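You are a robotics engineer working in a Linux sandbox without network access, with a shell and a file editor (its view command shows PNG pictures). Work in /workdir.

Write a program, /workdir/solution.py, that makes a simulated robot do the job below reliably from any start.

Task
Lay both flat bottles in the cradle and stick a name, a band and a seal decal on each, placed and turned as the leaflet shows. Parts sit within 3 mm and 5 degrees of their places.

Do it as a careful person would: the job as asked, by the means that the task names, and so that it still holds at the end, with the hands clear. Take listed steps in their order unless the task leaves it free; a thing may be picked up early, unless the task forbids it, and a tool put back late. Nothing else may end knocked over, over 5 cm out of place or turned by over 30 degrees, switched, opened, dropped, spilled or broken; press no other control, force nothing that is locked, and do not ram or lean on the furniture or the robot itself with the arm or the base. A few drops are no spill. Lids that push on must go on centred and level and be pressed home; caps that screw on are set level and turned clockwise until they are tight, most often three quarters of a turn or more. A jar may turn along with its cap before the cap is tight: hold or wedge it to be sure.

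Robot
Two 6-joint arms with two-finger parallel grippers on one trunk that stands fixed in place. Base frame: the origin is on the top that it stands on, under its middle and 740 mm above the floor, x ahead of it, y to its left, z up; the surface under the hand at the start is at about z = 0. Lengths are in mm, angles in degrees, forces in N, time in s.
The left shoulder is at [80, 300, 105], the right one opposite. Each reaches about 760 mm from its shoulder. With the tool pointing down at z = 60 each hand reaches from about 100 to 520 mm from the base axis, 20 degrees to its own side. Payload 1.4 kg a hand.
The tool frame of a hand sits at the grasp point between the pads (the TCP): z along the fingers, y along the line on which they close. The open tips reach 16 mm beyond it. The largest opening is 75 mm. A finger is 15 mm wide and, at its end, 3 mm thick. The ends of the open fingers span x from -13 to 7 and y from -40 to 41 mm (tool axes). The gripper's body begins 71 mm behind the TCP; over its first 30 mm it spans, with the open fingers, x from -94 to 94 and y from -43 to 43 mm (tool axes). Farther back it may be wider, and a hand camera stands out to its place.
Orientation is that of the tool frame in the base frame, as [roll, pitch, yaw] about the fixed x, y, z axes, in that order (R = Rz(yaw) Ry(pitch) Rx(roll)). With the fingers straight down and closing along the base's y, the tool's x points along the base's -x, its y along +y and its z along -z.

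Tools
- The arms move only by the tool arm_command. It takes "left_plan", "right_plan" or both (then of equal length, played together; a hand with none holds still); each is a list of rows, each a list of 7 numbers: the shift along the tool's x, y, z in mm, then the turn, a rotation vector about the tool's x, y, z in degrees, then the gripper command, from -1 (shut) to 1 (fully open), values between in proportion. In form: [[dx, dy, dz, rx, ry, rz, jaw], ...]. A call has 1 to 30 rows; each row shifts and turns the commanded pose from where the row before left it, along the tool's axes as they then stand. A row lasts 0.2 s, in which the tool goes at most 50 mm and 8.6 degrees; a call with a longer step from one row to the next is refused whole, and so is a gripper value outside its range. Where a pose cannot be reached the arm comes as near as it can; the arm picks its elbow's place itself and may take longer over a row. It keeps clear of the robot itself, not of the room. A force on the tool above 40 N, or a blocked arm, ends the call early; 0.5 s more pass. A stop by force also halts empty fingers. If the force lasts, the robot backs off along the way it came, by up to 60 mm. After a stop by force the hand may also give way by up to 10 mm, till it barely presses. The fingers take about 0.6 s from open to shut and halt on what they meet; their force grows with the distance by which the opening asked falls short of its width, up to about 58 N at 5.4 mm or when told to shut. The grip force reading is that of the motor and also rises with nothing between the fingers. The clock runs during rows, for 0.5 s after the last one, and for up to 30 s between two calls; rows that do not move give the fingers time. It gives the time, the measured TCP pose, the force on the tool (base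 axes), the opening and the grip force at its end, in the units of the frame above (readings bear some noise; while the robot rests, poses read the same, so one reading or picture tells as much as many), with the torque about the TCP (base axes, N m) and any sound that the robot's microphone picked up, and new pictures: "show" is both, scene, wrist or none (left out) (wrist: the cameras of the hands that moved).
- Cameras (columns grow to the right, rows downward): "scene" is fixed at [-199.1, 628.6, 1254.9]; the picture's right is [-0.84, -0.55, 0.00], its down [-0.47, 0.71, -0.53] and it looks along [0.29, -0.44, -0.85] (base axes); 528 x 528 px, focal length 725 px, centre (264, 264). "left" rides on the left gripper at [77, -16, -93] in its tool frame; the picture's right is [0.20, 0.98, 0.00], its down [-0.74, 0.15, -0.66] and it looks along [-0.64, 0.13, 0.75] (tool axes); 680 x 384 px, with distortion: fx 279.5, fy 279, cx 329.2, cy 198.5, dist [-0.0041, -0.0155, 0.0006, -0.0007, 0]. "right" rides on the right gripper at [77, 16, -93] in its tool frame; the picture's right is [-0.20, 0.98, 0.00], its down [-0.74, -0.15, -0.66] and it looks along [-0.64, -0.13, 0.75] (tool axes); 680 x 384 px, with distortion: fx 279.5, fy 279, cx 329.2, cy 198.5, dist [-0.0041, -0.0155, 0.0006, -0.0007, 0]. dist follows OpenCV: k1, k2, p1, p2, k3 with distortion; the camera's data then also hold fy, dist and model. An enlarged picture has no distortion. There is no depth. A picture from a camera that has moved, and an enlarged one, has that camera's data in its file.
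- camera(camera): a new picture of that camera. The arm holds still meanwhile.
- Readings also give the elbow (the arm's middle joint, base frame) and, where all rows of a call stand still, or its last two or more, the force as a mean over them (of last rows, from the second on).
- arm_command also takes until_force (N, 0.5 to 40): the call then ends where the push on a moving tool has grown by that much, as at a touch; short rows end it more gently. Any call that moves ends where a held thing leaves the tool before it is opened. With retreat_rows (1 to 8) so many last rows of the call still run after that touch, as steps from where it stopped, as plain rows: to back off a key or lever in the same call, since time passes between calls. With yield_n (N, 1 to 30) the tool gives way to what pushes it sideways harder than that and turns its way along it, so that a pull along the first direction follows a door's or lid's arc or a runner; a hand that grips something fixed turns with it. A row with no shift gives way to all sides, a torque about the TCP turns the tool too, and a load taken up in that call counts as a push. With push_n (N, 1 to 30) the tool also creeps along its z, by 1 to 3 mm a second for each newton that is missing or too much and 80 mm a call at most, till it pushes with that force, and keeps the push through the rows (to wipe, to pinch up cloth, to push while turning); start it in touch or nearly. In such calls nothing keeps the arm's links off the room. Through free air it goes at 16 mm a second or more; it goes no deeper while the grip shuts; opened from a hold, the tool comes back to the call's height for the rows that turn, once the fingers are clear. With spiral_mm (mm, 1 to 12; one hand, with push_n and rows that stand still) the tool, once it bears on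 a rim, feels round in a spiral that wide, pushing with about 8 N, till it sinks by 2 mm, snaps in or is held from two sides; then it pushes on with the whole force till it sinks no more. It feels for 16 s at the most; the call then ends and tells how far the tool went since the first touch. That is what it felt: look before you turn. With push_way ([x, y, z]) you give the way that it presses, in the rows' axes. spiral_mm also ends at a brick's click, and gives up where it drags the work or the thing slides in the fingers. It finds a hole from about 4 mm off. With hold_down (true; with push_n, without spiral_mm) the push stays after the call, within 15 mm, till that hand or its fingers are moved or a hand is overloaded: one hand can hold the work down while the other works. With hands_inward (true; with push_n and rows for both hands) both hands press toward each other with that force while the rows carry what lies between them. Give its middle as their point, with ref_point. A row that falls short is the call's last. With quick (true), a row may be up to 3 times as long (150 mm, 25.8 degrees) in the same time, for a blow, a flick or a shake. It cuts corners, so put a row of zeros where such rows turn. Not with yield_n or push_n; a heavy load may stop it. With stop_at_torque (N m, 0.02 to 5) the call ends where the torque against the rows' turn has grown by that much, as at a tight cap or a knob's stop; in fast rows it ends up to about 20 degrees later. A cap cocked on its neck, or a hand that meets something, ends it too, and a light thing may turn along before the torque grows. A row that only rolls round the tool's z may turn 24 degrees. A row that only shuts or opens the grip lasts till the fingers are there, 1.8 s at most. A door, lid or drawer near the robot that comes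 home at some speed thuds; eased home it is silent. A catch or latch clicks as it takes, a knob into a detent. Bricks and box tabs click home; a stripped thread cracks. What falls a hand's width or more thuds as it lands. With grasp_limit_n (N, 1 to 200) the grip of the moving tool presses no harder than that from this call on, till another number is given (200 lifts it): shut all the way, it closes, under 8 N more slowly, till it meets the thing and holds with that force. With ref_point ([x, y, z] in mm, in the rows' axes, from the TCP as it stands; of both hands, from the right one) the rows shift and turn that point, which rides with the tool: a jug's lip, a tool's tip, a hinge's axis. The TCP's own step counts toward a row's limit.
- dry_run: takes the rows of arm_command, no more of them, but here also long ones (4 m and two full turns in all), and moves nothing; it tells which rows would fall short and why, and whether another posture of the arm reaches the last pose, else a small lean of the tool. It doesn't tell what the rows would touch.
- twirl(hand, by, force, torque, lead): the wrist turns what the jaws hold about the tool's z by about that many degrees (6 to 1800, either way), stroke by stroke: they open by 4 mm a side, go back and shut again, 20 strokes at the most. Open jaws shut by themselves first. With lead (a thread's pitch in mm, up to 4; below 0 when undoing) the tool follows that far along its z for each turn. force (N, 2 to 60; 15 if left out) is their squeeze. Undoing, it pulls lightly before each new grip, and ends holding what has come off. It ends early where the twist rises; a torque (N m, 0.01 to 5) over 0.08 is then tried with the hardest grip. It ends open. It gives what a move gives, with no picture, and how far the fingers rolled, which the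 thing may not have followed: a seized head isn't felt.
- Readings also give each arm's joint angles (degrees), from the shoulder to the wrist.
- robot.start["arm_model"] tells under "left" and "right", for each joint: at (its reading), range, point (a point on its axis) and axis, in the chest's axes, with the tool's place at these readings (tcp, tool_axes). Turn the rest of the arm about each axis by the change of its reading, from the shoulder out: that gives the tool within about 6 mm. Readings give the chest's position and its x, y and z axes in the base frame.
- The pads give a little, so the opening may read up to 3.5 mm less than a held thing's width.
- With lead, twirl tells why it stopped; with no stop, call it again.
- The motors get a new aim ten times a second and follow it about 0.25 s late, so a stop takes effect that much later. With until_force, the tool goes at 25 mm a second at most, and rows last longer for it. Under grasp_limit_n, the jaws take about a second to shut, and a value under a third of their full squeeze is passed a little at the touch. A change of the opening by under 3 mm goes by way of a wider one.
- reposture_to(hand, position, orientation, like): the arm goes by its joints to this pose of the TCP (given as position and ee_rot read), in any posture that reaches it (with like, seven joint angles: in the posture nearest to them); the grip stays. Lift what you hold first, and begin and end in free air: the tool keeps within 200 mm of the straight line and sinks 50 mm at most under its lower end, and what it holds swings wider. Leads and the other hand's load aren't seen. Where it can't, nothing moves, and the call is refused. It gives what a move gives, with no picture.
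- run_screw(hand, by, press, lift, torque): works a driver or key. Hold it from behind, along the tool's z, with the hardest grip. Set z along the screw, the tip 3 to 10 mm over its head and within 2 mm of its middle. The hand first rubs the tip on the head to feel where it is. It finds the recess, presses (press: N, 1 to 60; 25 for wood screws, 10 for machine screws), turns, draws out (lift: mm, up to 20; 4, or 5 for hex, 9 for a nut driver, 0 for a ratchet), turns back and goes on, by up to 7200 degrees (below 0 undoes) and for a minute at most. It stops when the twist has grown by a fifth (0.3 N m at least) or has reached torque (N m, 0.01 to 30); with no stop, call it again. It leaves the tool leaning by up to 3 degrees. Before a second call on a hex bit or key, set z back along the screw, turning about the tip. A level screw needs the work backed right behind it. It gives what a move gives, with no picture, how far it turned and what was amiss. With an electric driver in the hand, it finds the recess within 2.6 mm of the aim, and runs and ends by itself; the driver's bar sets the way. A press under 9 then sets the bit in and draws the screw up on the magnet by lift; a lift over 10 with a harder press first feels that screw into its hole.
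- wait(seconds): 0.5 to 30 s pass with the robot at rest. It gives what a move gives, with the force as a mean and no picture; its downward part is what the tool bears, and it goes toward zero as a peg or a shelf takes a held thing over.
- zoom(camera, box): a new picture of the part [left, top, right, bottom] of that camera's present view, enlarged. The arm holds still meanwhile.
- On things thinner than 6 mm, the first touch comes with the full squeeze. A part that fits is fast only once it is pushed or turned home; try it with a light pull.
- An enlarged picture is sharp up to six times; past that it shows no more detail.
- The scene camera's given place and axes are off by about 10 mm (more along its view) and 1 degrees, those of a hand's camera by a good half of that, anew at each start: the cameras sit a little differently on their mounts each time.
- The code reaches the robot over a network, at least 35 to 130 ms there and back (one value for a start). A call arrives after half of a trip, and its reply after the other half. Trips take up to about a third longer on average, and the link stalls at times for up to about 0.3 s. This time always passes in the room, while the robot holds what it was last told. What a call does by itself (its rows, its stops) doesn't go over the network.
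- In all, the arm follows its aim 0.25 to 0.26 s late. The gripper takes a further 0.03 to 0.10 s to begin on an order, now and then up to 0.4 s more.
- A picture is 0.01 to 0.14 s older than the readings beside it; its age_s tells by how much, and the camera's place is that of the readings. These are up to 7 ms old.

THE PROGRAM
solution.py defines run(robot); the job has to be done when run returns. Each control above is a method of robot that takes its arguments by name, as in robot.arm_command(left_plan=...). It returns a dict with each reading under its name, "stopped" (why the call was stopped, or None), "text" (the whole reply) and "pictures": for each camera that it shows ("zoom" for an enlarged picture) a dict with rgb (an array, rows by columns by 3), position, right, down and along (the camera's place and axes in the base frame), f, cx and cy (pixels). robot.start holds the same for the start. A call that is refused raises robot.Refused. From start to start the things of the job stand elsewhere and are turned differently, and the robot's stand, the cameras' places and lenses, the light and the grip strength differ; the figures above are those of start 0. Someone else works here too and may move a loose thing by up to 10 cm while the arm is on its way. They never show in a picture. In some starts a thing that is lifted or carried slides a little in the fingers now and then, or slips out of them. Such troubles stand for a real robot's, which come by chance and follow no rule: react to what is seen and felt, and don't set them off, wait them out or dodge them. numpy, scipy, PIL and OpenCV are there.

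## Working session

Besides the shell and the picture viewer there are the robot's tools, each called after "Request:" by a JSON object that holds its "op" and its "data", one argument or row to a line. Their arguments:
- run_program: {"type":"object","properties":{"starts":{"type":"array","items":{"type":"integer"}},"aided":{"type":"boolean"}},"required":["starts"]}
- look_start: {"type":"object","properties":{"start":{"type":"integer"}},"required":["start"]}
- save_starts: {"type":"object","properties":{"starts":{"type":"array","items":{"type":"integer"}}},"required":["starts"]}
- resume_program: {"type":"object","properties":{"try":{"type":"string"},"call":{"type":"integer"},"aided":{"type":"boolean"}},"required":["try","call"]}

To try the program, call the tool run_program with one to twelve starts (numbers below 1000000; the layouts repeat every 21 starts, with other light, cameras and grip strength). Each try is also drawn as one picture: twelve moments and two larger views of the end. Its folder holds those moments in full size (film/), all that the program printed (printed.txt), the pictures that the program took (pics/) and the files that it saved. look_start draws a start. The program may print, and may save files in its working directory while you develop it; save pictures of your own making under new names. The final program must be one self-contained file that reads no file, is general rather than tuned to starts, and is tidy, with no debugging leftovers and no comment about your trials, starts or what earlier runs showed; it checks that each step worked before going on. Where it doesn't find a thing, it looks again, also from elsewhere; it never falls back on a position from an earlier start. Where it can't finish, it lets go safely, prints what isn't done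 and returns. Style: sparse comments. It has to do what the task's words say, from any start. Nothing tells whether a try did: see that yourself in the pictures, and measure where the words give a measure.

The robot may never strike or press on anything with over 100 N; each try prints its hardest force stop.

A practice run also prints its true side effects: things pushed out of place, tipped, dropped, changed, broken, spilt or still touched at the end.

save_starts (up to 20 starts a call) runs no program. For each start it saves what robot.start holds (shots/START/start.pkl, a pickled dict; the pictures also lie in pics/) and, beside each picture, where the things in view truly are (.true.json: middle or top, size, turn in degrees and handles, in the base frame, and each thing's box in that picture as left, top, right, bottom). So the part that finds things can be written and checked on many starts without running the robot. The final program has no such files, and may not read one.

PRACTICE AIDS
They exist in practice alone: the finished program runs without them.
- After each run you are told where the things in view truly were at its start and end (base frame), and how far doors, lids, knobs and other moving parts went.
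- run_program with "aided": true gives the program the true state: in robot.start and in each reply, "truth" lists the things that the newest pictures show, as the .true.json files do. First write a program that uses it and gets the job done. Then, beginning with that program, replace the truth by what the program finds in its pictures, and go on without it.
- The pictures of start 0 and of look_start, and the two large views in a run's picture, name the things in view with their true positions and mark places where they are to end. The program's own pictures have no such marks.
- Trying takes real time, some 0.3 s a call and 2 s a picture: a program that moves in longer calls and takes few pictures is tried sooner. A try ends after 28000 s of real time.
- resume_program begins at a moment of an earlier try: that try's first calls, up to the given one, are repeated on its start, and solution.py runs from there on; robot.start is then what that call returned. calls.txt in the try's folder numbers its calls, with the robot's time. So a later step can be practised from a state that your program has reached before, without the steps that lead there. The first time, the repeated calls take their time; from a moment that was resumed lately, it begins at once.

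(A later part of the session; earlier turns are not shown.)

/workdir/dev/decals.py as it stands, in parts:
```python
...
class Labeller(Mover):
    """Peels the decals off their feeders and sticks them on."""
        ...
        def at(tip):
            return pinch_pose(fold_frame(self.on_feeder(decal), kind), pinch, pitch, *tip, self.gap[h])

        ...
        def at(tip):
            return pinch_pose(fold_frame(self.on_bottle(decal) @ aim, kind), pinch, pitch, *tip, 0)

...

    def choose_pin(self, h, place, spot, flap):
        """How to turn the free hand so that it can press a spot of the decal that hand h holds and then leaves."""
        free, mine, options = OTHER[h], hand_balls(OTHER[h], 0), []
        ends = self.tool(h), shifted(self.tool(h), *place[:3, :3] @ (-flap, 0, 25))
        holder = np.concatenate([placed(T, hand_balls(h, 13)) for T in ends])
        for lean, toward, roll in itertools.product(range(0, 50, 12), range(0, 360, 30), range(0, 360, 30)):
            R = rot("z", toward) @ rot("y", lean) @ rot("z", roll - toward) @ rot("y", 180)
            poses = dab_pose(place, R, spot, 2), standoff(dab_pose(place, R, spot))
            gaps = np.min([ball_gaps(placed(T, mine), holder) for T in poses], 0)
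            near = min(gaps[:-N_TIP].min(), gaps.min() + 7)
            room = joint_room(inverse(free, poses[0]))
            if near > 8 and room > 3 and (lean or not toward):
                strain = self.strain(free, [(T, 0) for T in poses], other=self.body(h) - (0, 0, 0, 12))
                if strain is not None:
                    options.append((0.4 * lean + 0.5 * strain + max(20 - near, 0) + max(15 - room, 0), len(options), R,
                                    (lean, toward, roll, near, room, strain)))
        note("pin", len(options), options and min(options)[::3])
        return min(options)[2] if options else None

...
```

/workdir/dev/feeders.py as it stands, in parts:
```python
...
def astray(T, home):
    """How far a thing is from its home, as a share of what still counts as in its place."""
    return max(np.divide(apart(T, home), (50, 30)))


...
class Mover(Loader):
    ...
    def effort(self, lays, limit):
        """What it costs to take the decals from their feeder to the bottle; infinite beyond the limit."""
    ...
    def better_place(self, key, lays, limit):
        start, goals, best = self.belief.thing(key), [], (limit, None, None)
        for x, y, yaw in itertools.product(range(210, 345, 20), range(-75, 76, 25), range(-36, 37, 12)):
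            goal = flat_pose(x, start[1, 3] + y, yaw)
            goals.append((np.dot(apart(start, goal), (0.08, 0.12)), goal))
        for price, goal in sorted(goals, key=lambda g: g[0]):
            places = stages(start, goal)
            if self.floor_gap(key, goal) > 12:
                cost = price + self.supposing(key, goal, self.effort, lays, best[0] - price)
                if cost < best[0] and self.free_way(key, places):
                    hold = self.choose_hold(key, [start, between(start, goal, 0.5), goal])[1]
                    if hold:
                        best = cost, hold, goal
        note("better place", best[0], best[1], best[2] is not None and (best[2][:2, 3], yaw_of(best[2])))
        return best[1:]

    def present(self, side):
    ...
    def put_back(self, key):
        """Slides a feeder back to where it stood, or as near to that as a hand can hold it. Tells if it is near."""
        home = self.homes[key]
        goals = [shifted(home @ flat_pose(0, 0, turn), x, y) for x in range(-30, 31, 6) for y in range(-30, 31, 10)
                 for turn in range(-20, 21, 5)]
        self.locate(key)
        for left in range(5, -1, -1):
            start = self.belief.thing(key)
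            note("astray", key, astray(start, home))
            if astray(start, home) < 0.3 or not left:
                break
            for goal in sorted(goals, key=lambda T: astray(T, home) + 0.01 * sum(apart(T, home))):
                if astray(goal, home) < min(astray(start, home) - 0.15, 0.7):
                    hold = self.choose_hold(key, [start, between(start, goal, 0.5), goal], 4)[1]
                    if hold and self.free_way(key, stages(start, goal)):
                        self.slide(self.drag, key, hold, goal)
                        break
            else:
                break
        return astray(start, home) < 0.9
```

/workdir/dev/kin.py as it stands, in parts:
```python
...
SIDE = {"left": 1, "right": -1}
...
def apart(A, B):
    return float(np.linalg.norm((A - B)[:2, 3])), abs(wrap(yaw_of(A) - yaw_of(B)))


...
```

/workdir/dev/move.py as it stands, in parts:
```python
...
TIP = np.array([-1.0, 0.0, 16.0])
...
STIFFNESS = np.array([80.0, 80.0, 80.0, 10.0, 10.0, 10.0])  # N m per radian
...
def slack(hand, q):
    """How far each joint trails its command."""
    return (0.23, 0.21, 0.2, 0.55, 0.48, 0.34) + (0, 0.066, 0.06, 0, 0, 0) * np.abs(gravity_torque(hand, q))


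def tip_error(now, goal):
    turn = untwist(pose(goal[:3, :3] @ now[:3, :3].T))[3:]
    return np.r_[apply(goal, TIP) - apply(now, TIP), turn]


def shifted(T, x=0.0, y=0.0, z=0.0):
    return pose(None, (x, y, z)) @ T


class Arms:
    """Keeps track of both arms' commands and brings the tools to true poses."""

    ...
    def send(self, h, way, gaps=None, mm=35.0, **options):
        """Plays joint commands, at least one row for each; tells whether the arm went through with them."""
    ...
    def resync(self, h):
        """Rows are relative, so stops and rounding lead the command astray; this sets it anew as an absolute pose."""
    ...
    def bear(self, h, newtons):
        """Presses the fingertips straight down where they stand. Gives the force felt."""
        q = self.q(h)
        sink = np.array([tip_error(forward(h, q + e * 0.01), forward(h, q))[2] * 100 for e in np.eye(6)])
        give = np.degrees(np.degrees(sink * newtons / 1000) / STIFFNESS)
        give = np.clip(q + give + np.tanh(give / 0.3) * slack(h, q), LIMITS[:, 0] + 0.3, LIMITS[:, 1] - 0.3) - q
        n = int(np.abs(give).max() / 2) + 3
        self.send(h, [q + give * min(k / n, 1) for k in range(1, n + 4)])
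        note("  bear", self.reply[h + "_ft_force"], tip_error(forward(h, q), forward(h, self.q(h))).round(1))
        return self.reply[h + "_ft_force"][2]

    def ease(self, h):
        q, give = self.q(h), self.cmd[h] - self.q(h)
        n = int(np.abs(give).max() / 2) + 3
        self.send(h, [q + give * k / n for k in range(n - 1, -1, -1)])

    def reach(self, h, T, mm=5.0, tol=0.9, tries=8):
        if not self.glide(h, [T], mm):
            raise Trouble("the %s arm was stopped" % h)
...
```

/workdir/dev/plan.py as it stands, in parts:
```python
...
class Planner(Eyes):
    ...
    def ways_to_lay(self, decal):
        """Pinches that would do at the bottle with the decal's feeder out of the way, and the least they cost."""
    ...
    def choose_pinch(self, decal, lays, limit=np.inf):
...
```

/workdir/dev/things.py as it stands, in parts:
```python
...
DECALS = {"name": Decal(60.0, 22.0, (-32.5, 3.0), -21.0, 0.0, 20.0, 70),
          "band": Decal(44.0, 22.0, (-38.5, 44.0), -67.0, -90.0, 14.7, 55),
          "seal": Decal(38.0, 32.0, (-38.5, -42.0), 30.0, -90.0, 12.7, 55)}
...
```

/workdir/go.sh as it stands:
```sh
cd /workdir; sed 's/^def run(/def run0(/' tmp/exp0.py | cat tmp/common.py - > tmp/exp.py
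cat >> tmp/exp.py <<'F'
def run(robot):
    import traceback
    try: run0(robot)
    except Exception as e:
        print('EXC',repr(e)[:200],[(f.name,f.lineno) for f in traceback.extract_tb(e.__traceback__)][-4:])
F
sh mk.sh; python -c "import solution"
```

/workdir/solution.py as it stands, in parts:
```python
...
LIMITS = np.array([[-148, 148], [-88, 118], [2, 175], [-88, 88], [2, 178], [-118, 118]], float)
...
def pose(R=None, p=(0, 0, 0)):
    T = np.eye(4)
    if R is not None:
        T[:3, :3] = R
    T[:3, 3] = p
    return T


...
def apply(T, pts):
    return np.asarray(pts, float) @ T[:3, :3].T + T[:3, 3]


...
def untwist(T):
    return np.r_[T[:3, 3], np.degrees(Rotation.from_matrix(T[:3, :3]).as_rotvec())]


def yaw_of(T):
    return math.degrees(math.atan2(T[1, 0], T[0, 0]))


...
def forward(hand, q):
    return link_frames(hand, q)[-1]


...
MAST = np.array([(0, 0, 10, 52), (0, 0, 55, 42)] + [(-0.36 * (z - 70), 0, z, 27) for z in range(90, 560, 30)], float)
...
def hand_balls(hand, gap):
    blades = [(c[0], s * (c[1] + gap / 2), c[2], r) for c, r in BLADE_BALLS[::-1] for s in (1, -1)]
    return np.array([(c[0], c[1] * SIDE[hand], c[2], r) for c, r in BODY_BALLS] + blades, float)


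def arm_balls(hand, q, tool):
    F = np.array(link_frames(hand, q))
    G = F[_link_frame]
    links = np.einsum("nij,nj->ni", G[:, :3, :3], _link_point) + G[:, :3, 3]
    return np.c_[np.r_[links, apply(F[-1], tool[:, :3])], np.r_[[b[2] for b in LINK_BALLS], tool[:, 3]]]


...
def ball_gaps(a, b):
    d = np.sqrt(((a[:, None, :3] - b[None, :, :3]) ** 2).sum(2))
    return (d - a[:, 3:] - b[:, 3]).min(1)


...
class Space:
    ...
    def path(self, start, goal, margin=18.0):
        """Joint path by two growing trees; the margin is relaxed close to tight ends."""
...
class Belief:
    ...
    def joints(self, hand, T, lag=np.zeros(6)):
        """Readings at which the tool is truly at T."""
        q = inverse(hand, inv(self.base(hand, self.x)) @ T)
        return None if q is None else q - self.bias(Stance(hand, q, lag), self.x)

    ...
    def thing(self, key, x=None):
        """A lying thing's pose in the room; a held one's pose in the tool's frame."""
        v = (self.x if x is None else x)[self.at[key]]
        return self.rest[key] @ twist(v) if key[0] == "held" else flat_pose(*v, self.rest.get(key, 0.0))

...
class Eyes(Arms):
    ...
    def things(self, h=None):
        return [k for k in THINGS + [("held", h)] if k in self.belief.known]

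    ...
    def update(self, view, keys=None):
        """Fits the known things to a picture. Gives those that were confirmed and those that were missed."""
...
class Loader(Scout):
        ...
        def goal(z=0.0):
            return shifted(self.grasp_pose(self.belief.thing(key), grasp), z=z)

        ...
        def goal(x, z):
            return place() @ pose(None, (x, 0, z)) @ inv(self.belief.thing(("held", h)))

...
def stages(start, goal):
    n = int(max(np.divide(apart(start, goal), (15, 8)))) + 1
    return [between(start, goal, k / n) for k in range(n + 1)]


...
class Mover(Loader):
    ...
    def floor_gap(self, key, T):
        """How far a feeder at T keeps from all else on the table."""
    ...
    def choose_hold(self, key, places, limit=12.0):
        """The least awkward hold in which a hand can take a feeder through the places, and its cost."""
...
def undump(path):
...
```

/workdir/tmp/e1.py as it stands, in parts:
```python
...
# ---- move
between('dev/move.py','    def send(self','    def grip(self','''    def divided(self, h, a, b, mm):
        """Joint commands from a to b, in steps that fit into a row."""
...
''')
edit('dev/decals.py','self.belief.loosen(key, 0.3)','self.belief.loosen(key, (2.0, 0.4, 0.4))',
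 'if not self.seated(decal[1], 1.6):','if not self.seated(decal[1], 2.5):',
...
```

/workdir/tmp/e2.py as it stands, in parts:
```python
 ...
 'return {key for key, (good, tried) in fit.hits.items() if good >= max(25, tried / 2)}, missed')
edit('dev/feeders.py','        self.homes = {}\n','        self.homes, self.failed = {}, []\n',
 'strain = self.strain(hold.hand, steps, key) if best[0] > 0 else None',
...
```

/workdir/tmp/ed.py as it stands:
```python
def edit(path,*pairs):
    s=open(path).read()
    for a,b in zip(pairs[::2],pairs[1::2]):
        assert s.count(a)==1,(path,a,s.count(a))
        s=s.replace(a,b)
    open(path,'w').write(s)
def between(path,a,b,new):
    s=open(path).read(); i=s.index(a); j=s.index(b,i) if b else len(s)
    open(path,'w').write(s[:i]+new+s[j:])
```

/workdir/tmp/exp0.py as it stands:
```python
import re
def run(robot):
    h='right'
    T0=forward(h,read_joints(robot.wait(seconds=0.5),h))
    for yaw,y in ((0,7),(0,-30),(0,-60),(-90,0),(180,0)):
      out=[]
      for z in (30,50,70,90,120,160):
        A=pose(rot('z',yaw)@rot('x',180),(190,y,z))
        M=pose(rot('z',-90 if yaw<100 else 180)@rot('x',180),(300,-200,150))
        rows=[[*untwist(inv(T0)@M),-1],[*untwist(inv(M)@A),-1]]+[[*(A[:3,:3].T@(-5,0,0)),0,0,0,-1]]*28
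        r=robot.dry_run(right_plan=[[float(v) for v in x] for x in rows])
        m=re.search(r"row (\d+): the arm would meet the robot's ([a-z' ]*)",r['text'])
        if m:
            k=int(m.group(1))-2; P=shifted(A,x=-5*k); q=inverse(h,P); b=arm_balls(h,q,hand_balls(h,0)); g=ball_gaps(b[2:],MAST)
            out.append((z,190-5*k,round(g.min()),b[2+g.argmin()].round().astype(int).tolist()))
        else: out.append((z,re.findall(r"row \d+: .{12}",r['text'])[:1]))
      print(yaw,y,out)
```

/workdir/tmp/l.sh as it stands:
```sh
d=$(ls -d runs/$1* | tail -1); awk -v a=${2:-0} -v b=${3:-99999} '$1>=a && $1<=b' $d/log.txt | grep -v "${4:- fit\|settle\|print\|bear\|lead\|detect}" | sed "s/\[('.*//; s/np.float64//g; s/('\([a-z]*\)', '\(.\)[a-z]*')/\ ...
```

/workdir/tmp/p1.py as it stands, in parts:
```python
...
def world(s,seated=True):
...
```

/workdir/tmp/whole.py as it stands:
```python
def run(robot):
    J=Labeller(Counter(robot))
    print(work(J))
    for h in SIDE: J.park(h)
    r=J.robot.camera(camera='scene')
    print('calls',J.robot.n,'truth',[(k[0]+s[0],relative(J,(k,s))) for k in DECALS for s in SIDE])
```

Request:
{"op": "resume_program", "data": {
  "try": "098_start42",
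  "call": 1
}}

```text
start 42: the program ran to its end; ended at 2 s after 31 calls; force stops 0; side effects: none; picture: runs/100_start42/film.png
truly, at the start (base frame, mm): flat red bottle middle [265.0, 335.0, 17.0], turned -60.0 degrees; band decal middle [239.0, 124.0, 75.0], turned 30.0 degrees; name decal middle [265.0, 91.0, 75.0], turned -60.0 degrees; blue seal decal middle [282.0, 49.0, 75.0], turned 30.0 degrees; flat red bottle middle [325.0, -428.0, 17.0], turned -90.0 degrees; band decal middle [217.0, -252.0, 75.0], turned -13.0 degrees; name decal middle [213.0, -293.0, 75.0], turned -103.0 degrees; green seal decal middle [197.0, -335.0, 75.0], turned -13.0 degrees; decal feeder middle [244.0, -303.0, 38.0], turned -103.0 degrees; decal squeegee middle [315.0, -60.0, 30.0], turned -90.0 degrees; leaflet middle [511.0, -38.0, 133.0], turned -97.0 degrees; decal feeder middle [294.0, 105.0, 38.0], turned -60.0 degrees; name decal carton middle [560.0, -390.0, 35.0], turned -87.0 degrees; seal decal carton middle [550.0, -565.0, 35.0], turned -95.0 degrees
truly, at the end (base frame, mm): flat red bottle middle [265.0, 335.0, 17.0], turned -60.0 degrees; band decal middle [239.0, 124.0, 75.0], turned 30.0 degrees; name decal middle [265.0, 91.0, 75.0], turned -60.0 degrees; blue seal decal middle [282.0, 49.0, 75.0], turned 30.0 degrees; flat red bottle middle [325.0, -428.0, 17.0], turned -90.0 degrees; band decal middle [217.0, -252.0, 75.0], turned -13.0 degrees; name decal middle [213.0, -293.0, 75.0], turned -103.0 degrees; green seal decal middle [197.0, -335.0, 75.0], turned -13.0 degrees; decal feeder middle [244.0, -303.0, 38.0], turned -103.0 degrees; decal squeegee middle [315.0, -60.0, 30.0], turned -90.0 degrees; leaflet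 middle [511.0, -38.0, 133.0], turned -97.0 degrees; decal feeder middle [294.0, 105.0, 38.0], turned -60.0 degrees; name decal carton middle [560.0, -390.0, 35.0], turned -87.0 degrees; seal decal carton middle [550.0, -565.0, 35.0], turned -95.0 degrees
0 7 [(30, 115, 3, [40, -3, 94, 11]), (50, 105, 5, [27, 7, 130, 15]), (70, 95, 3, [20, -3, 134, 11]), (90, 90, 4, [12, 7, 170, 15]), (120, 80, 5, [2, 7, 200, 15]), (160, 65, 5, [-10, -3, 224, 11])]
0 -30 [(30, 120, 10, [45, -20, 94, 11]), (50, 110, 9, [32, 0, 130, 15]), (70, 95, 4, [17, 0, 150, 15]), (90, 90, 3, [12, 0, 170, 15]), (120, 80, 4, [2, 0, 200, 15]), (160, 65, 6, [-13, 0, 240, 15])]
0 -60 [(30, 120, 18, [42, -30, 110, 15]), (50, 110, 17, [32, -30, 130, 15]), (70, 100, 16, [22, -30, 150, 15]), (90, 95, 16, [17, -30, 170, 15]), (120, 80, 13, [2, -30, 200, 15]), (160, 70, 18, [-8, -30, 240, 15])]
-90 0 [(30, 95, 28, [65, 3, 110, 15]), (50, 90, 35, [89, -1, 39, 6]), (70, 80, 29, [78, 1, 69, 8]), (90, 70, 25, [68, -1, 79, 6]), (120, 55, 26, [25, 3, 200, 15]), (160, [])]
180 0 [(30, 100, -5, [18, 17, 130, 19]), (50, 90, -5, [8, 17, 150, 19]), (70, 85, -5, [3, 17, 170, 19]), (90, 80, -4, [-2, 17, 190, 19]), (120, 65, -7, [-17, 17, 220, 19]), (160, 55, -3, [-27, 17, 260, 19])]
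```

```bash
cd /workdir; python - <<'E'
import sys; sys.path.insert(0,'tmp')
from ed import *
edit('dev/move.py',
'''def tip_error(now, goal):
    turn = untwist(pose(goal[:3, :3] @ now[:3, :3].T))[3:]
    return np.r_[apply(goal, TIP) - apply(now, TIP), turn]
''','''def tip_error(now, goal):
    turn = untwist(pose(goal[:3, :3] @ now[:3, :3].T))[3:]
    return np.r_[apply(goal, TIP) - apply(now, TIP), turn]


def bearing(hand, q, newtons):
    """The command under which the fingertips press straight down where they stand."""
    sink = np.array([tip_error(forward(hand, q + e * 0.01), forward(hand, q))[2] * 100 for e in np.eye(6)])
    give = np.degrees(np.degrees(sink * newtons / 1000) / STIFFNESS)
    return np.clip(q + give + np.tanh(give / 0.3) * slack(hand, q), LIMITS[:, 0] + 0.3, LIMITS[:, 1] - 0.3)
''')
between('dev/move.py','''        """Presses the fingertips straight down''','''        n = int(np.abs(give).max() / 2) + 3
        self.send(h, [q + give * min''','''        """Presses the fingertips down. Gives the force felt."""
        q = self.q(h)
        give = bearing(h, q, newtons) - q
''')
edit('dev/move.py','''        self.send(h, [q + give * k / n for k in range(n - 1, -1, -1)])
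''','''        self.send(h, [q + give * k / n for k in range(n - 1, -1, -1)])
        if h in self.adrift:
            self.resync(h)
''')
edit('dev/decals.py','''                if strain is not None:
                    options.append((0.4 * lean''','''                if strain is not None:
                    strain += 2 * self.cramp(free, poses[0])
                    options.append((0.4 * lean''',
'''                if strain is not None:
                    options.append((cost + strain, len(options), h, R))''','''                if strain is not None:
                    options.append((cost + strain + max(self.cramp(h, T) for T, _ in steps), len(options), h, R))''',
'''    def choose_pin(self''','''    def cramp(self, h, T):
        """How near the command for pressing at a pose comes to the mast, which the robot would refuse."""
        balls = arm_balls(h, bearing(h, self.belief.joints(h, T), 12), hand_balls(h, 0))
        return 2 * max(0, 30 - ball_gaps(balls[2:], MAST).min())

    def choose_pin(self''')
E
cat > tmp/q1.py <<'E'
import sys; sys.path.insert(0,'/workdir')
import solution as S; S.OFFLINE=1
from solution import *
def offline(path,run=None):
    n,d=S.undump(path); J=Labeller.__new__(Labeller); J.__dict__.update(d)
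    J.q=lambda h:J.cmd[h]; J.opening=lambda h:J.gap[h]
    return J
if __name__=='__main__':
    J=offline('runs/087_start42/sealright.pkl'); key=('feeder','right'); home=J.homes[key]; start=J.belief.thing(key)
    print(home[:2,3],yaw_of(home),start[:2,3],yaw_of(start))
    print('start',J.choose_hold(key,[start],50),'home',J.choose_hold(key,[home],50))
    pl=stages(start,home); print([round(J.floor_gap(key,T),1) for T in pl])
    print(J.choose_hold(key,[start,between(start,home,.5),home],50))
    for k in J.things(): print(k,J.belief.x[J.belief.at[k]])
E
cp tmp/whole.py tmp/exp0.py; sh go.sh; python tmp/q1.py
```

```text
[ 246.2  -296.24] -12.006586816552787 [ 277.53 -206.66] -34.371168047611405
start (np.float64(8.043956662530334), Hold(hand='right', end=-1, tilt=45)) home (0.0, Hold(hand='right', end=-1, tilt=55))
[np.float64(14.5), np.float64(18.1), np.float64(17.8), np.float64(16.0), np.float64(21.3), np.float64(18.1), np.float64(25.2), np.float64(37.8)]
(np.float64(8.043956662530334), Hold(hand='right', end=-1, tilt=45))
('cradle',) [162.21 -55.13   1.19]
('feeder', 'left') [287.26 112.11  31.63]
('feeder', 'right') [ 277.53 -206.66  -34.37]
('bottle', 'left') [162.86  13.2    1.11]
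('bottle', 'right') [ 177.52 -122.32    1.02]
```

```bash
cd /workdir; sh tmp/l.sh 087_start42 131 161 " fit\|settle\|detect" | cut -c1-140; grep -h "better place\|slid" runs/087_start*/log.txt | sed 's/np.float64//g; s/\[(.*//' | cut -c1-140
```

```text
131 effort right inf [ 246.24 -296.28 -11.96]
131 better place 54.81185872846897 Hold(hand='right', end=-1, tilt=55) (array([ 290. , -221.28]), -36.0)
141 lead [ 4.9 16.7 3. -0. -0. -4. ] [ 0.4 -0.7 0.5 -0.4 -0.2 0.3] [-0.8, -4.2, 0.1]
142 lead [ 5.8 16.2 3.1 4.6 0.4 -3.4] [ 1.3 -0.4 2.4 -0.7 -4.4 2.5] [-2.8, -13.3, 8.2]
143 lead [ 8.9 25.4 4.2 4.3 -0.9 -5.2] [ 1.8 0.7 3.1 -0.2 -8.3 3.2] [-10.1, -17.5, 14.2]
144 lead [ 0.6 8.4 3.7 2.7 -0.3 -1.1] [ 1.8 0.6 2. 0.2 -9.8 1.7] [-6.7, -14.8, 8.6]
145 lead [ 4.2 21.4 3.6 2.6 -0.2 -5. ] [ 1.7 0.6 2.9 0.7 -12. 2.3] [-6.8, -17.3, 10.3]
146 lead [-2.8 -0.1 2.8 -0.1 0.9 -0.9] [ 1.3 -0.7 1.1 2. -11.4 0.2] [-4.6, -12.1, -0.3]
146 lead [ 1.3 13.5 2.8 -0.1 0.9 -4.9] [ 1.3 -0.7 1.1 2. -11.4 0.2] [-4.6, -12.1, -0.3]
147 lead [ 0.5 -1.1 2.3 0.1 1.9 -2.6] [ 1.3 -0.6 0.9 2.9 -10.5 -0.6] [-2.8, -12.8, -1.7]
147 lead [ 4.6 12.6 2.3 0.1 1.9 -6.6] [ 1.3 -0.6 0.9 2.9 -10.5 -0.6] [-2.8, -12.8, -1.7]
148 lead [ 4.5 -3.1 1.4 0.4 3.1 -5.5] [ 1.9 -0.6 1.1 2.8 -9.3 -1.2] [-1.9, -11.9, -1.4]
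149 lead [11.5 6.2 2.6 -0.4 1. -7.2] [ 1.5 -1. -0. 2.6 -8.5 -0.3] [-2.1, -9.5, -6.0]
150 lead [11.8 -6.8 2.9 0.5 1.6 -6.3] [ 1.7 -0.9 -0.2 0.9 -7.8 -1.7] [-3.0, -10.6, -4.9]
151 lead [12.5 -7.8 3.4 0.9 0.3 -5.2] [ 1.1 -1.1 -0.5 -1.1 -8.1 0.5] [-2.1, -6.5, -6.4]
152 lead [12.7 -7.9 4.1 0.8 -0. -4.3] [ 0.5 -0.7 -1.3 -2.9 -8.5 4.3] [-6.4, -2.5, -7.0]
153 lead [11. -8.3 3.1 -0.6 -1.3 -2.1] [-0.1 -0.5 -2. -4.9 -8.5 6. ] [-7.1, 0.6, -5.3]
155 conveyed [ 277.14 -206.18 -34.26] 
161 slid Hold(hand='right', end=-1, tilt=55) [95.15 22.25] [ 277.61 -206.45 -34.22] 
161 effort right 56.693758893653296 [ 277.61 -206.45 -34.22]
146 better place 9.971823381122146 Hold(hand='left', end=1, tilt=65) (array([270., 155.]), -36.0)
178 slid Hold(hand='left', end=1, tilt=65) [79.15  1.31] [268.76 154.93 -36.92] 
178 better place -26.72 None False
181 better place 46.33822338702986 Hold(hand='right', end=-1, tilt=65) (array([ 330.  , -357.04]), -36.0)
212 slid Hold(hand='right', end=-1, tilt=65) [97.61 48.73] [ 331.25 -358.63  -35.92] 
212 better place 3.1276877064525053 None False
874 slid Hold(hand='left', end=1, tilt=65) [83.38  0.03] [189.85 180.85 -37.23] 
906 slid Hold(hand='right', end=-1, tilt=65) [96.71 48.03] [ 248.83 -307.76   12.05] 
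131 better place 54.81185872846897 Hold(hand='right', end=-1, tilt=55) (array([ 290.  , -221.28]), -36.0)
161 slid Hold(hand='right', end=-1, tilt=55) [95.15 22.25] [ 277.61 -206.45  -34.22] 
146 better place -12.443842170953062 None False
148 better place 30.886298867460383 Hold(hand='right', end=-1, tilt=55) (array([ 310.  , -199.17]), -36.0)
185 slid Hold(hand='right', end=-1, tilt=55) [109.6   37.23] [ 307.98 -190.28  -34.38] 
185 better place -10.740913322261171 None False
778 slid Hold(hand='right', end=-1, tilt=55) [110.65  35.2 ] [ 218.14 -254.96    0.92] 
149 better place -16.163354390593103 None False
151 better place 25.599380355207206 Hold(hand='right', end=-1, tilt=45) (array([ 330.  , -198.97]), -36.0)
186 slid Hold(hand='right', end=-1, tilt=45) [83.02 39.47] [ 329.48 -194.77  -34.89] 
186 better place -14.07904784962742 None False
802 slid Hold(hand='right', end=-1, tilt=45) [86.57 38.67] [ 243.19 -199.53    4.01] 
147 better place 14.600647915682465 Hold(hand='left', end=1, tilt=55) (array([270.  , 177.37]), -24.000000000000004)
175 slid Hold(hand='left', end=1, tilt=55) [43.    8.03] [267.66 178.2  -24.58] 
175 better place -19.92 None False
177 better place 46.16412149516543 Hold(hand='right', end=-1, tilt=55) (array([ 310.  , -220.14]), -36.0)
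211 slid Hold(hand='right', end=-1, tilt=55) [10.32 30.04] [ 298.68 -209.91  -35.38] 
211 better place 12.17935347996 None False
882 slid Hold(hand='left', end=1, tilt=55) [44.35  8.76] [223.45 180.51 -15.73] 
912 slid Hold(hand='right', end=-1, tilt=55) [16.32 30.24] [ 304.74 -225.09   -5.22] 
141 better place -13.578087212177465 None False
143 better place 26.615402979809815 Hold(hand='right', end=-1, tilt=55) (array([ 330.  , -226.45]), -36.0)
177 slid Hold(hand='right', end=-1, tilt=55) [14.7  44.24] [ 319.44 -219.35  -35.41] 
177 better place -8.111578591732346 None False
925 slid Hold(hand='right', end=-1, tilt=55) [10.43 42.47] [ 310.05 -224.86    6.98] 
136 better place 19.73029608223612 Hold(hand='left', end=1, tilt=55) (array([310.  , 269.83]), 0.0)
172 slid Hold(hand='left', end=1, tilt=55) [46.69 35.27] [301.52 264.91  -1.9 ] 
172 better place -19.02 None False
174 better place 3.2113226144621905 None False
785 slid Hold(hand='left', end=1, tilt=55) [47.39 36.93] [258.81 245.    34.91] 
146 better place -22.92 None False
148 better place 24.984884894007617 Hold(hand='right', end=-1, tilt=45) (array([ 290.  , -174.89]), -36.0)
179 slid Hold(hand='right', end=-1, tilt=45) [61.97 18.78] [ 283.26 -166.87  -32.55] 
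179 better place -9.81229068330083 None False
325 better place 250 None False
330 better place 250 None False
335 better place 250 None False
340 better place 250 None False
845 slid Hold(hand='right', end=-1, tilt=45) [66.55 18.6 ] [ 230.71 -207.07  -13.9 ] 
140 better place 12.489572284097276 Hold(hand='left', end=1, tilt=65) (array([310. , 287.6]), -12.0)
173 slid Hold(hand='left', end=1, tilt=65) [53.23  5.76] [315.04 289.82 -11.73] 
173 better place -22.467329394905903 None False
761 slid Hold(hand='left', end=1, tilt=65) [55.35  6.02] [260.06 290.06 -17.79] 
151 better place 11.962282375161656 None False
153 better place 110.86176509786172 Hold(hand='right', end=-1, tilt=65) (array([ 250.  , -197.79]), 36.0)
182 slid Hold(hand='right', end=-1, tilt=65) [79.9   7.65] [ 251.82 -198.81   36.52] 
182 better place 30.132142786217884 Hold(hand='right', end=-1, tilt=55) (array([ 330.  , -198.81]), -36.0)
227 slid Hold(hand='right', end=-1, tilt=55) [79.51 72.15] [ 331.32 -199.88  -35.64] 
227 better place -14.743609295973803 None False
906 slid Hold(hand='right', end=-1, tilt=45) [157.85  63.91] [ 177.24 -165.27   27.99] 
929 slid Hold(hand='right', end=-1, tilt=55) [16.9   0.56] [ 190.78 -155.16   28.55] 
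```

```bash
cd /workdir; cat tmp/p1.py | head -40; cat tmp/p6.py; cat dev/layouts.py | head -8; nproc
```

```text
import sys; sys.path.insert(0,'dev')
from load import load; G=load('kin','room','cam','edge','things','prints','belief','move','eyes','plan','scout','bottles','feeders','devtools'); globals().update(G)
from layouts import layout
import pickle,time
def world(s,seated=True):
    L=layout(s)
    class R: start=pickle.load(open(f'shots/{s}/start.pkl','rb'))
    E=Mover(R); B=E.belief
    B.set(CRADLE,(1,1,1),(165,L['y0'],0))
    for h in SIDE:
        B.set(('feeder',h),(1,1,1),L['feeder',h])
        B.set(('bottle',h),(1,1,1),(168,L['y0']+68*SIDE[h],0) if seated else L['bottle',h]); B.rest['bottle',h]=26 if seated else 0
    E.leaflet=flat_pose(*L['leaflet'])@flat_pose(-96,0,0)
    return E
if __name__=='__main__':
  for s in map(int,sys.argv[1:]):
    E=world(s); out=''; t=time.time()
    for kind in DECALS:
        for side in SIDE:
            d=(kind,side); o=E.choose_pinch(d,E.on_feeder(d),E.on_bottle(d)); del E.slots[d]
            out+=f'{kind[0]}{side[0]}:'+(f'{o[0][1].hand[0].upper()}{o[0][1].flip} {o[0][1].skew:+3d} {o[0][1].pick}/{o[0][1].lay} c{o[0][0]:2.0f} n{len(o):<2d}' if o else '-------------------- ')+'| '
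    print(f'{s:2d}',out,round(time.time()-t),flush=True)
import sys,glob,time; sys.path.insert(0,'dev')
from load import load; G=load('kin','room','cam','edge','things','prints','belief','move','eyes','plan','scout','bottles','feeders','decals','devtools'); globals().update(G)
for f in sorted(glob.glob('runs/075*/letgo*')):
    n,d=undump(f); J=Labeller.__new__(Labeller); J.__dict__.update(d)
    J.q=lambda h:J.cmd[h]; J.opening=lambda h:J.gap[h]
    decal,pinch,place,height=J.extra; t=time.time(); print(f[5:],decal,tuple(pinch),end=' ')
    J.choose_pin(pinch.hand,place,(0.9*DECALS[decal[0]].flap,0),DECALS[decal[0]].flap); 
print(time.time()-t)
import json
import functools
@functools.cache
def layout(s):
    T={}
    for c in ['scene','left','right']:
        for t in json.load(open(f'/workdir/shots/{s}/pics/000_{c}.true.json'))['things']:
            T[(t['name'],tuple(t['centre']))]=t
2
```

```bash
cd /workdir; python - <<'E'
import sys; sys.path.insert(0,'tmp')
from ed import *
edit('dev/feeders.py',
'''                    hold = self.choose_hold(key, [start, between(start, goal, 0.5), goal])[1]
                    if hold:
                        best = cost, hold, goal
''','''                    hold = self.choose_hold(key, [start, between(start, goal, 0.5), goal])[1]
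                    misses = [shifted(goal, x, y) for x in (-10, 10) for y in (-10, 10)]
                    cost += 0.6 * self.choose_hold(key, misses, 50)[0] if hold else np.inf
                    if cost < best[0]:
                        best = cost, hold, goal
''',
'''            for goal in sorted(goals, key=lambda T: astray(T, home) + 0.01 * sum(apart(T, home))):
                if astray(goal, home) < min(astray(start, home) - 0.15, 0.7):
                    hold = self.choose_hold(key, [start, between(start, goal, 0.5), goal], 4)[1]
''','''            least = self.choose_hold(key, [start], 50)[0]
            for limit, goal in itertools.product((4, 16) if astray(start, home) > 0.7 else (4,), goals):
                if astray(goal, home) < min(astray(start, home) - 0.15, 0.7):
                    hold = self.choose_hold(key, [start, between(start, goal, 0.5), goal], least + limit)[1]
''','''                 for turn in range(-20, 21, 5)]
''','''                 for turn in range(-20, 21, 5)]
        goals.sort(key=lambda T: astray(T, home) + 0.01 * sum(apart(T, home)))
''')
E
cat > tmp/q2.py <<'E'
import sys; sys.path.insert(0,'tmp')
import p1; from p1 import *
G['note']=lambda *a:None
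for s in map(int,sys.argv[1:]):
    E=world(s); out=''; t=time.time()
    for side in SIDE:
        key=('feeder',side); lays={d:E.ways_to_lay(d) for d,(f,_) in E.slots.items() if f==side}
        e=E.effort(lays,300); out+=f' | {side[0]} {E.belief.x[E.belief.at[key]].round().astype(int)} e={e:.0f}'
        if E.choose_hold(key,[E.belief.thing(key)],4)[1]:
            hold,goal=E.better_place(key,lays,min(e-30,250))
            if hold:
                near=E.choose_hold(key,[shifted(goal,x,y) for x in (-10,10) for y in (-10,10)],50)[0]
                E.belief.x[E.belief.at[key]]=(*goal[:2,3],yaw_of(goal))
                out+=f' -> {E.belief.x[E.belief.at[key]].round().astype(int)} e={E.effort(lays,300):.0f} near={near:.0f}'
        else: out+=' nohold'
    for kind in DECALS:
        for side in SIDE:
            d=(kind,side); c,p=E.choose_pinch(d,E.ways_to_lay(d)); del E.slots[d]
            out+=f' {p.hand[0].upper()}{p.pick}' if p else ' --'
    print(f'{s:2d}',out,round(time.time()-t),flush=True)
E
(python tmp/q2.py 0 1 2 3 4 5 6 7 8 9 > tmp/o1.txt & python tmp/q2.py 10 11 12 13 14 15 16 17 18 19 > tmp/o2.txt; wait); cat tmp/o1.txt tmp/o2.txt
```

```text
 0  | l [294 105  30] e=19 nohold | r [ 244 -303  -13] e=inf -> [ 330 -303  -36] e=36 near=0 R50 R50 L50 L50 L50 L35 23
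 1  | l [289 160  37] e=41 nohold | r [ 318 -244  -14] e=66 -> [ 330 -244  -36] e=17 near=0 R50 R50 L50 L50 L50 L50 7
 2  | l [191 183 -37] e=inf -> [270 158 -36] e=6 near=0 | r [ 256 -303   14] e=inf -> [ 310 -253  -36] e=35 near=0 L50 R50 L50 L50 L50 L35 28
 3  | l [174 163   9] e=inf nohold | r [ 291 -209  -24] e=88 -> [ 310 -234  -36] e=34 near=0 -- R50 -- L50 R45 L35 10
 4  | l [229 176  -4] e=inf -> [290 176 -24] e=6 near=0 | r [ 299 -232   -7] e=73 -> [ 330 -207  -36] e=19 near=0 L50 R50 L50 L45 L50 L50 15
 5  | l [296 174   6] e=23 | r [ 211 -250    3] e=inf -> [ 330 -225  -36] e=17 near=0 L50 R50 L50 L50 L50 L50 23
 6  | l [297 266 -16] e=12 | r [ 253 -196    5] e=120 -> [ 330 -221  -36] e=16 near=0 L55 R50 L50 L40 L50 L50 27
 7  | l [140 148  35] e=113 nohold | r [ 264 -287   37] e=inf -> [ 330 -287  -36] e=33 near=0 R55 R50 R55 L50 L40 L35 25
 8  | l [277 193  11] e=73 -> [290 268 -12] e=20 near=0 | r [ 156 -208    1] e=inf nohold L60 -- L50 -- L50 -- 7
 9  | l [158 181  -2] e=inf nohold | r [ 302 -307  -17] e=72 -> [ 330 -232  -36] e=21 near=0 -- R50 -- L40 -- L50 18
10  | l [233 173 -18] e=inf -> [290 173 -24] e=6 near=0 | r [ 293 -227   -7] e=83 -> [ 310 -227  -36] e=34 near=0 L50 R50 L50 L50 L50 L35 14
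11  | l [289 286  17] e=48 -> [310 286   0] e=7 near=0 | r [ 194 -183   -9] e=inf nohold L50 -- L50 L35 L50 -- 8
12  | l [305 176  18] e=23 | r [ 313 -222    9] e=71 -> [ 330 -222  -36] e=20 near=0 L50 R50 L50 L40 L50 L50 10
13  | l [271 241  32] e=134 -> [310 241 -12] e=7 near=0 | r [ 323 -128  -12] e=21 L50 R50 L50 L50 L50 L50 13
14  | l [334 247  -1] e=11 | r [ 237 -196  -13] e=inf -> [ 330 -146  -12] e=20 near=0 L50 R50 L50 L50 L50 L50 25
15  | l [177 184  30] e=92 nohold | r [ 326 -224   -5] e=71 R40 R50 R40 R50 L50 R50 12
16  | l [256 288 -17] e=98 -> [310 263 -12] e=7 near=0 | r [ 228 -195  -36] e=38 nohold L50 L35 L50 L50 L50 L30 11
17  | l [307 181   4] e=11 | r [ 283 -224  -16] e=inf -> [ 330 -224  -36] e=20 near=0 L50 R50 L50 L40 L50 L50 11
18  | l [281 190  11] e=57 -> [310 240 -12] e=7 near=0 | r [ 260 -208   22] e=93 -> [ 330 -208  -36] e=15 near=0 L50 R50 L50 L45 L50 L50 32
19  | l [300 204  30] e=44 | r [ 188 -151   28] e=inf -> [ 270 -226  -24] e=76 near=0 L50 R65 L50 L50 L50 L30 39
```

```bash
cd /workdir; cat > tmp/q3.py <<'E'
import re,glob,sys,math,numpy as np
rows=[]
for f in sorted(sum([glob.glob('runs/%s*/log.txt'%r) for r in sys.argv[1:]],[])):
    L=open(f).read().split('\n'); cur=None
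    for i,l in enumerate(L):
        m=re.match(r"(\d+) \('(\w+)', '(\w+)'\) (\S+) Pinch\(hand='(\w+)', flip=(\d), skew=(-?\d+), pick=(\d+)",l)
        if m: cur=m.groups()
        m=re.match(r"(\d+) stand \[ *(\S+) +(\S+) *\]",l)
        if m:
            x,z=float(m.group(2)),float(m.group(3)); p=math.radians(int(cur[7]))
            nxt=[k for k in L[i+1:i+8] if 'lookout' in k or 'TROUBLE' in k][:1]
            ok=bool(nxt) and 'lookout' in nxt[0]
            rows.append((cur[1],round(x*math.sin(p)+z*math.cos(p),1),round(-x*math.cos(p)+z*math.sin(p),1),cur[4][0]+cur[2][0],int(cur[7]),int(cur[6]),ok,f[5:16],m.group(1)))
for kind in ('name','band','seal'):
    r=sorted(x for x in rows if x[0]==kind)
    print(kind,'ok',[x[1] for x in r if x[6]]); print('   stand',sorted(x[2] for x in r if x[6]))
    for x in r:
        if not x[6]: print('   FAIL',x[1:])
E
ls runs | awk -F_ '{print $1}' | uniq -c | awk '$1>1' | tr '\n' ';'; python tmp/q3.py 07 08
```

```text
      2 008;      5 024;      2 028;     10 029;      2 030;      2 033;      2 034;      2 042;      3 046;      4 061;      6 073;      3 075;     10 087;      3 093;name ok [-1.2, -0.7, -0.2, -0.1, -0.0, 0.1, 0.3, 0.3, 0.4, 0.7, 0.7, 0.7, 0.8, 1.1, 1.3, 1.3, 1.4, 1.6, 1.6, 2.5, 3.2, 3.3, 3.5, 4.9]
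   stand [11.3, 12.0, 12.1, 12.2, 12.3, 12.4, 12.5, 12.5, 12.6, 12.7, 12.8, 12.8, 12.8, 12.9, 13.0, 13.2, 13.3, 13.3, 13.3, 13.3, 13.3, 13.5, 13.6, 14.1]
   FAIL (0.5, 12.9, 'lr', 50, 0, False, '088_start56', '294')
   FAIL (2.0, 12.5, 'rr', 50, 0, False, '087_start56', '318')
   FAIL (3.8, 12.7, 'lr', 50, 0, False, '087_start56', '293')
band ok [-0.6, -0.6, 0.4, 0.6, 0.7, 0.8, 0.9, 1.1, 1.2, 1.4, 1.4, 1.5, 1.6, 1.7, 1.8, 1.8, 1.9, 2.0, 2.0, 2.3, 2.3, 2.5, 2.8, 3.6, 6.3]
   stand [6.2, 6.4, 6.5, 6.7, 6.8, 6.8, 7.0, 7.0, 7.0, 7.0, 7.0, 7.2, 7.2, 7.2, 7.4, 7.5, 7.5, 7.6, 7.7, 7.7, 7.9, 8.0, 8.2, 8.6, 9.0]
seal ok [-1.1, -0.3, -0.2, 0.1, 0.2, 0.4, 0.4, 0.5, 0.8, 0.9, 0.9, 1.0, 1.1, 1.2, 1.2, 1.5, 1.5, 1.5, 1.7, 2.0, 3.2, 3.4, 3.7, 3.8, 5.0]
   stand [4.0, 4.7, 4.8, 4.9, 5.0, 5.0, 5.0, 5.1, 5.1, 5.4, 5.4, 5.4, 5.5, 5.5, 5.6, 5.7, 5.9, 6.0, 6.1, 6.2, 6.4, 6.5, 6.6, 6.8, 7.6]
   FAIL (-0.5, 4.7, 'lr', 50, 0, False, '087_start61', '734')
   FAIL (1.1, 4.7, 'lr', 50, 0, False, '087_start54', '707')
   FAIL (1.2, 4.4, 'lr', 30, 0, False, '087_start54', '815')
   FAIL (1.6, 5.8, 'lr', 35, 0, False, '087_start56', '667')
   FAIL (2.1, 5.0, 'lr', 35, -15, False, '087_start54', '741')
   FAIL (2.1, 5.7, 'lr', 45, -30, False, '087_start54', '777')
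```

```bash
cd /workdir; sh tmp/l.sh 087_start54 680 860 " fit\|print\|lead\|detect" | cut -c1-130;  sh tmp/l.sh 087_start61 715 770 " fit\|print\|lead\|detect" | cut -c1-130
```

```text
686 settle 1 [ 0.2 -0.8 0.5 0.2 0.1 0.4]
690 settle 2 [-0. -0.6 -0.1 0.8 1. 0.1]
700 settle 8 [ 2.2 0.4 -1. 0.8 1.1 0.1]
705 settle 3 [ 0.2 -0.2 -0.3 0.4 0.7 0.6]
707 stand [-2.18 4.26] 4.666434045540202
709 measure l seal-r 0.93 [ 1.1 -0.71 0.09] 1.0 true None 
709 TROUBLE seal-r the decal stayed on the feeder
714 measure r seal-r 0.92 [ 0.05 -0.19 0.13] 1.0 true None 
714 seal-r 13.242549431086665 Pinch(hand='left', flip=1, skew=-15, pick=35, lay=50)
723 settle 2 [ 0.2 0.6 -0.6 0.5 -0.1 0.4]
726 settle 1 [ 0.7 -0.6 -0.6 -0. -0. -0.2]
736 settle 8 [ 0.1 -0.8 -0.4 -0. -0.5 -0.3]
739 settle 1 [ 0.1 0.7 0.2 0.4 0.4 -0.2]
741 stand [-2.87 4.57] 4.975996411255122
743 measure l seal-r 0.77 [ 2.16 1.02 -0.58] 1.0 true None 
743 TROUBLE seal-r the decal stayed on the feeder
746 measure l seal-r 0.93 [-0.05 -0.21 0.28] 1.0 true None 
746 seal-r 20.183491173407358 Pinch(hand='left', flip=1, skew=-30, pick=45, lay=60)
755 settle 4 [-0.5 -0.2 2. -0.3 -0.2 -0.1]
761 settle 4 [-1.3 -0.4 -2.2 -0.2 0.5 -0.4]
771 settle 8 [ 0.3 -0.5 -0.8 -0.3 0.5 -0.2]
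775 settle 2 [-0.5 -0.2 0.4 -0.3 0.4 -0. ]
777 stand [-2.53 5.5 ] 5.6785375637522915
779 measure l seal-r 0.65 [ 0.74 -0.26 -0.23] 1.0 true None 
779 TROUBLE seal-r the decal stayed on the feeder
784 measure r seal-r 0.93 [-0.05 -0.21 0.19] 1.0 true None 
784 seal-r 21.43131813068521 Pinch(hand='left', flip=1, skew=0, pick=30, lay=50)
792 settle 1 [-0.3 -0.8 0.5 0.2 -0.5 0.1]
798 settle 4 [ 0.9 -0.3 -0.5 -0.3 0. 0.1]
807 settle 7 [-0.1 -0.2 -0.8 0.2 0.2 -0.6]
813 settle 4 [-0.2 0.9 1.1 0.3 -0.2 -0.4]
815 stand [-3.27 3.22] 4.4368385747262655
817 measure l seal-r 0.89 [1.78 1.18 0.07] 1.0 true None 
817 TROUBLE seal-r the decal stayed on the feeder
820 measure l seal-r 0.93 [-0.01 -0.16 0.31] 1.0 true None 
820 seal-r 24.61769400243133 Pinch(hand='right', flip=1, skew=0, pick=50, lay=80)
828 settle 1 [ 0.9 0.1 0.6 0.2 0.2 -0.3]
830 settle 0 [-0.2 0.7 -0. 0.1 0.1 -0. ]
833 settle 1 [ 0.3 -0.5 -0.4 0. 0.2 -0.1]
839 settle 4 [ 0.7 -0.6 1.2 -0.2 0.1 0.1]
841 stand [-3.33 4.23] 5.374716328222992
843 measure r seal-r 0.13 [0. 0. 0.] 0.0 true None 
845 lookout 164.29043626959648
847 settle 0 [-0. 0.7 -0.2 0.4 0.2 -0.4]
849 settle 0 [ 0.2 1.4 0.3 0.2 -0.1 0.1]
856 settle 5 [0.2 0.3 0.3 0.2 0.4 0.3]
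858 bear [1.7, 0.6, 7.2] [ 1. -0.1 -0.5 -0. -0.3 -0. ]
860 measure r seal-r 0.72 [3.27 0.8 0. ] -0.3 true ([8.0, 1.0], 0, 67.0, 0) 
860 now [ 2.3 0.24 0.76 0.21 -0.3 -0.09] aim [0. 0. 0. 0. 0. 0.]
716 settle 4 [ 1.1 1.2 -1.1 0.8 0. 0.7]
722 settle 4 [ 0. -0.5 2. 0.4 1.1 0.2]
726 settle 2 [ 0. -0.8 -0.3 0. 0.2 -0.1]
732 settle 4 [ 0.6 -1.1 2.3 0. 0.2 -0. ]
734 stand [-3.37 3.26] 4.666768388630231
736 measure l seal-r 0.92 [1.77 0.28 0.03] 1.0 true None 
736 TROUBLE seal-r the decal stayed on the feeder
741 measure r seal-r 0.95 [1.28 0.08 0.04] 1.0 true None 
741 seal-r 11.71 Pinch(hand='left', flip=1, skew=-15, pick=35, lay=50)
749 settle 1 [ 0.3 -0.6 -0.5 -0. -0.2 0.1]
752 settle 1 [-0.2 -0.3 -0.6 0.2 -0.3 0.4]
762 settle 8 [ 2.1 -0.2 -0.5 0. 0.2 0. ]
768 settle 4 [ 2.9 -0.3 3.9 -0.3 -0.1 0.1]
770 stand [-2.29 6.28] 5.480453148363282
```

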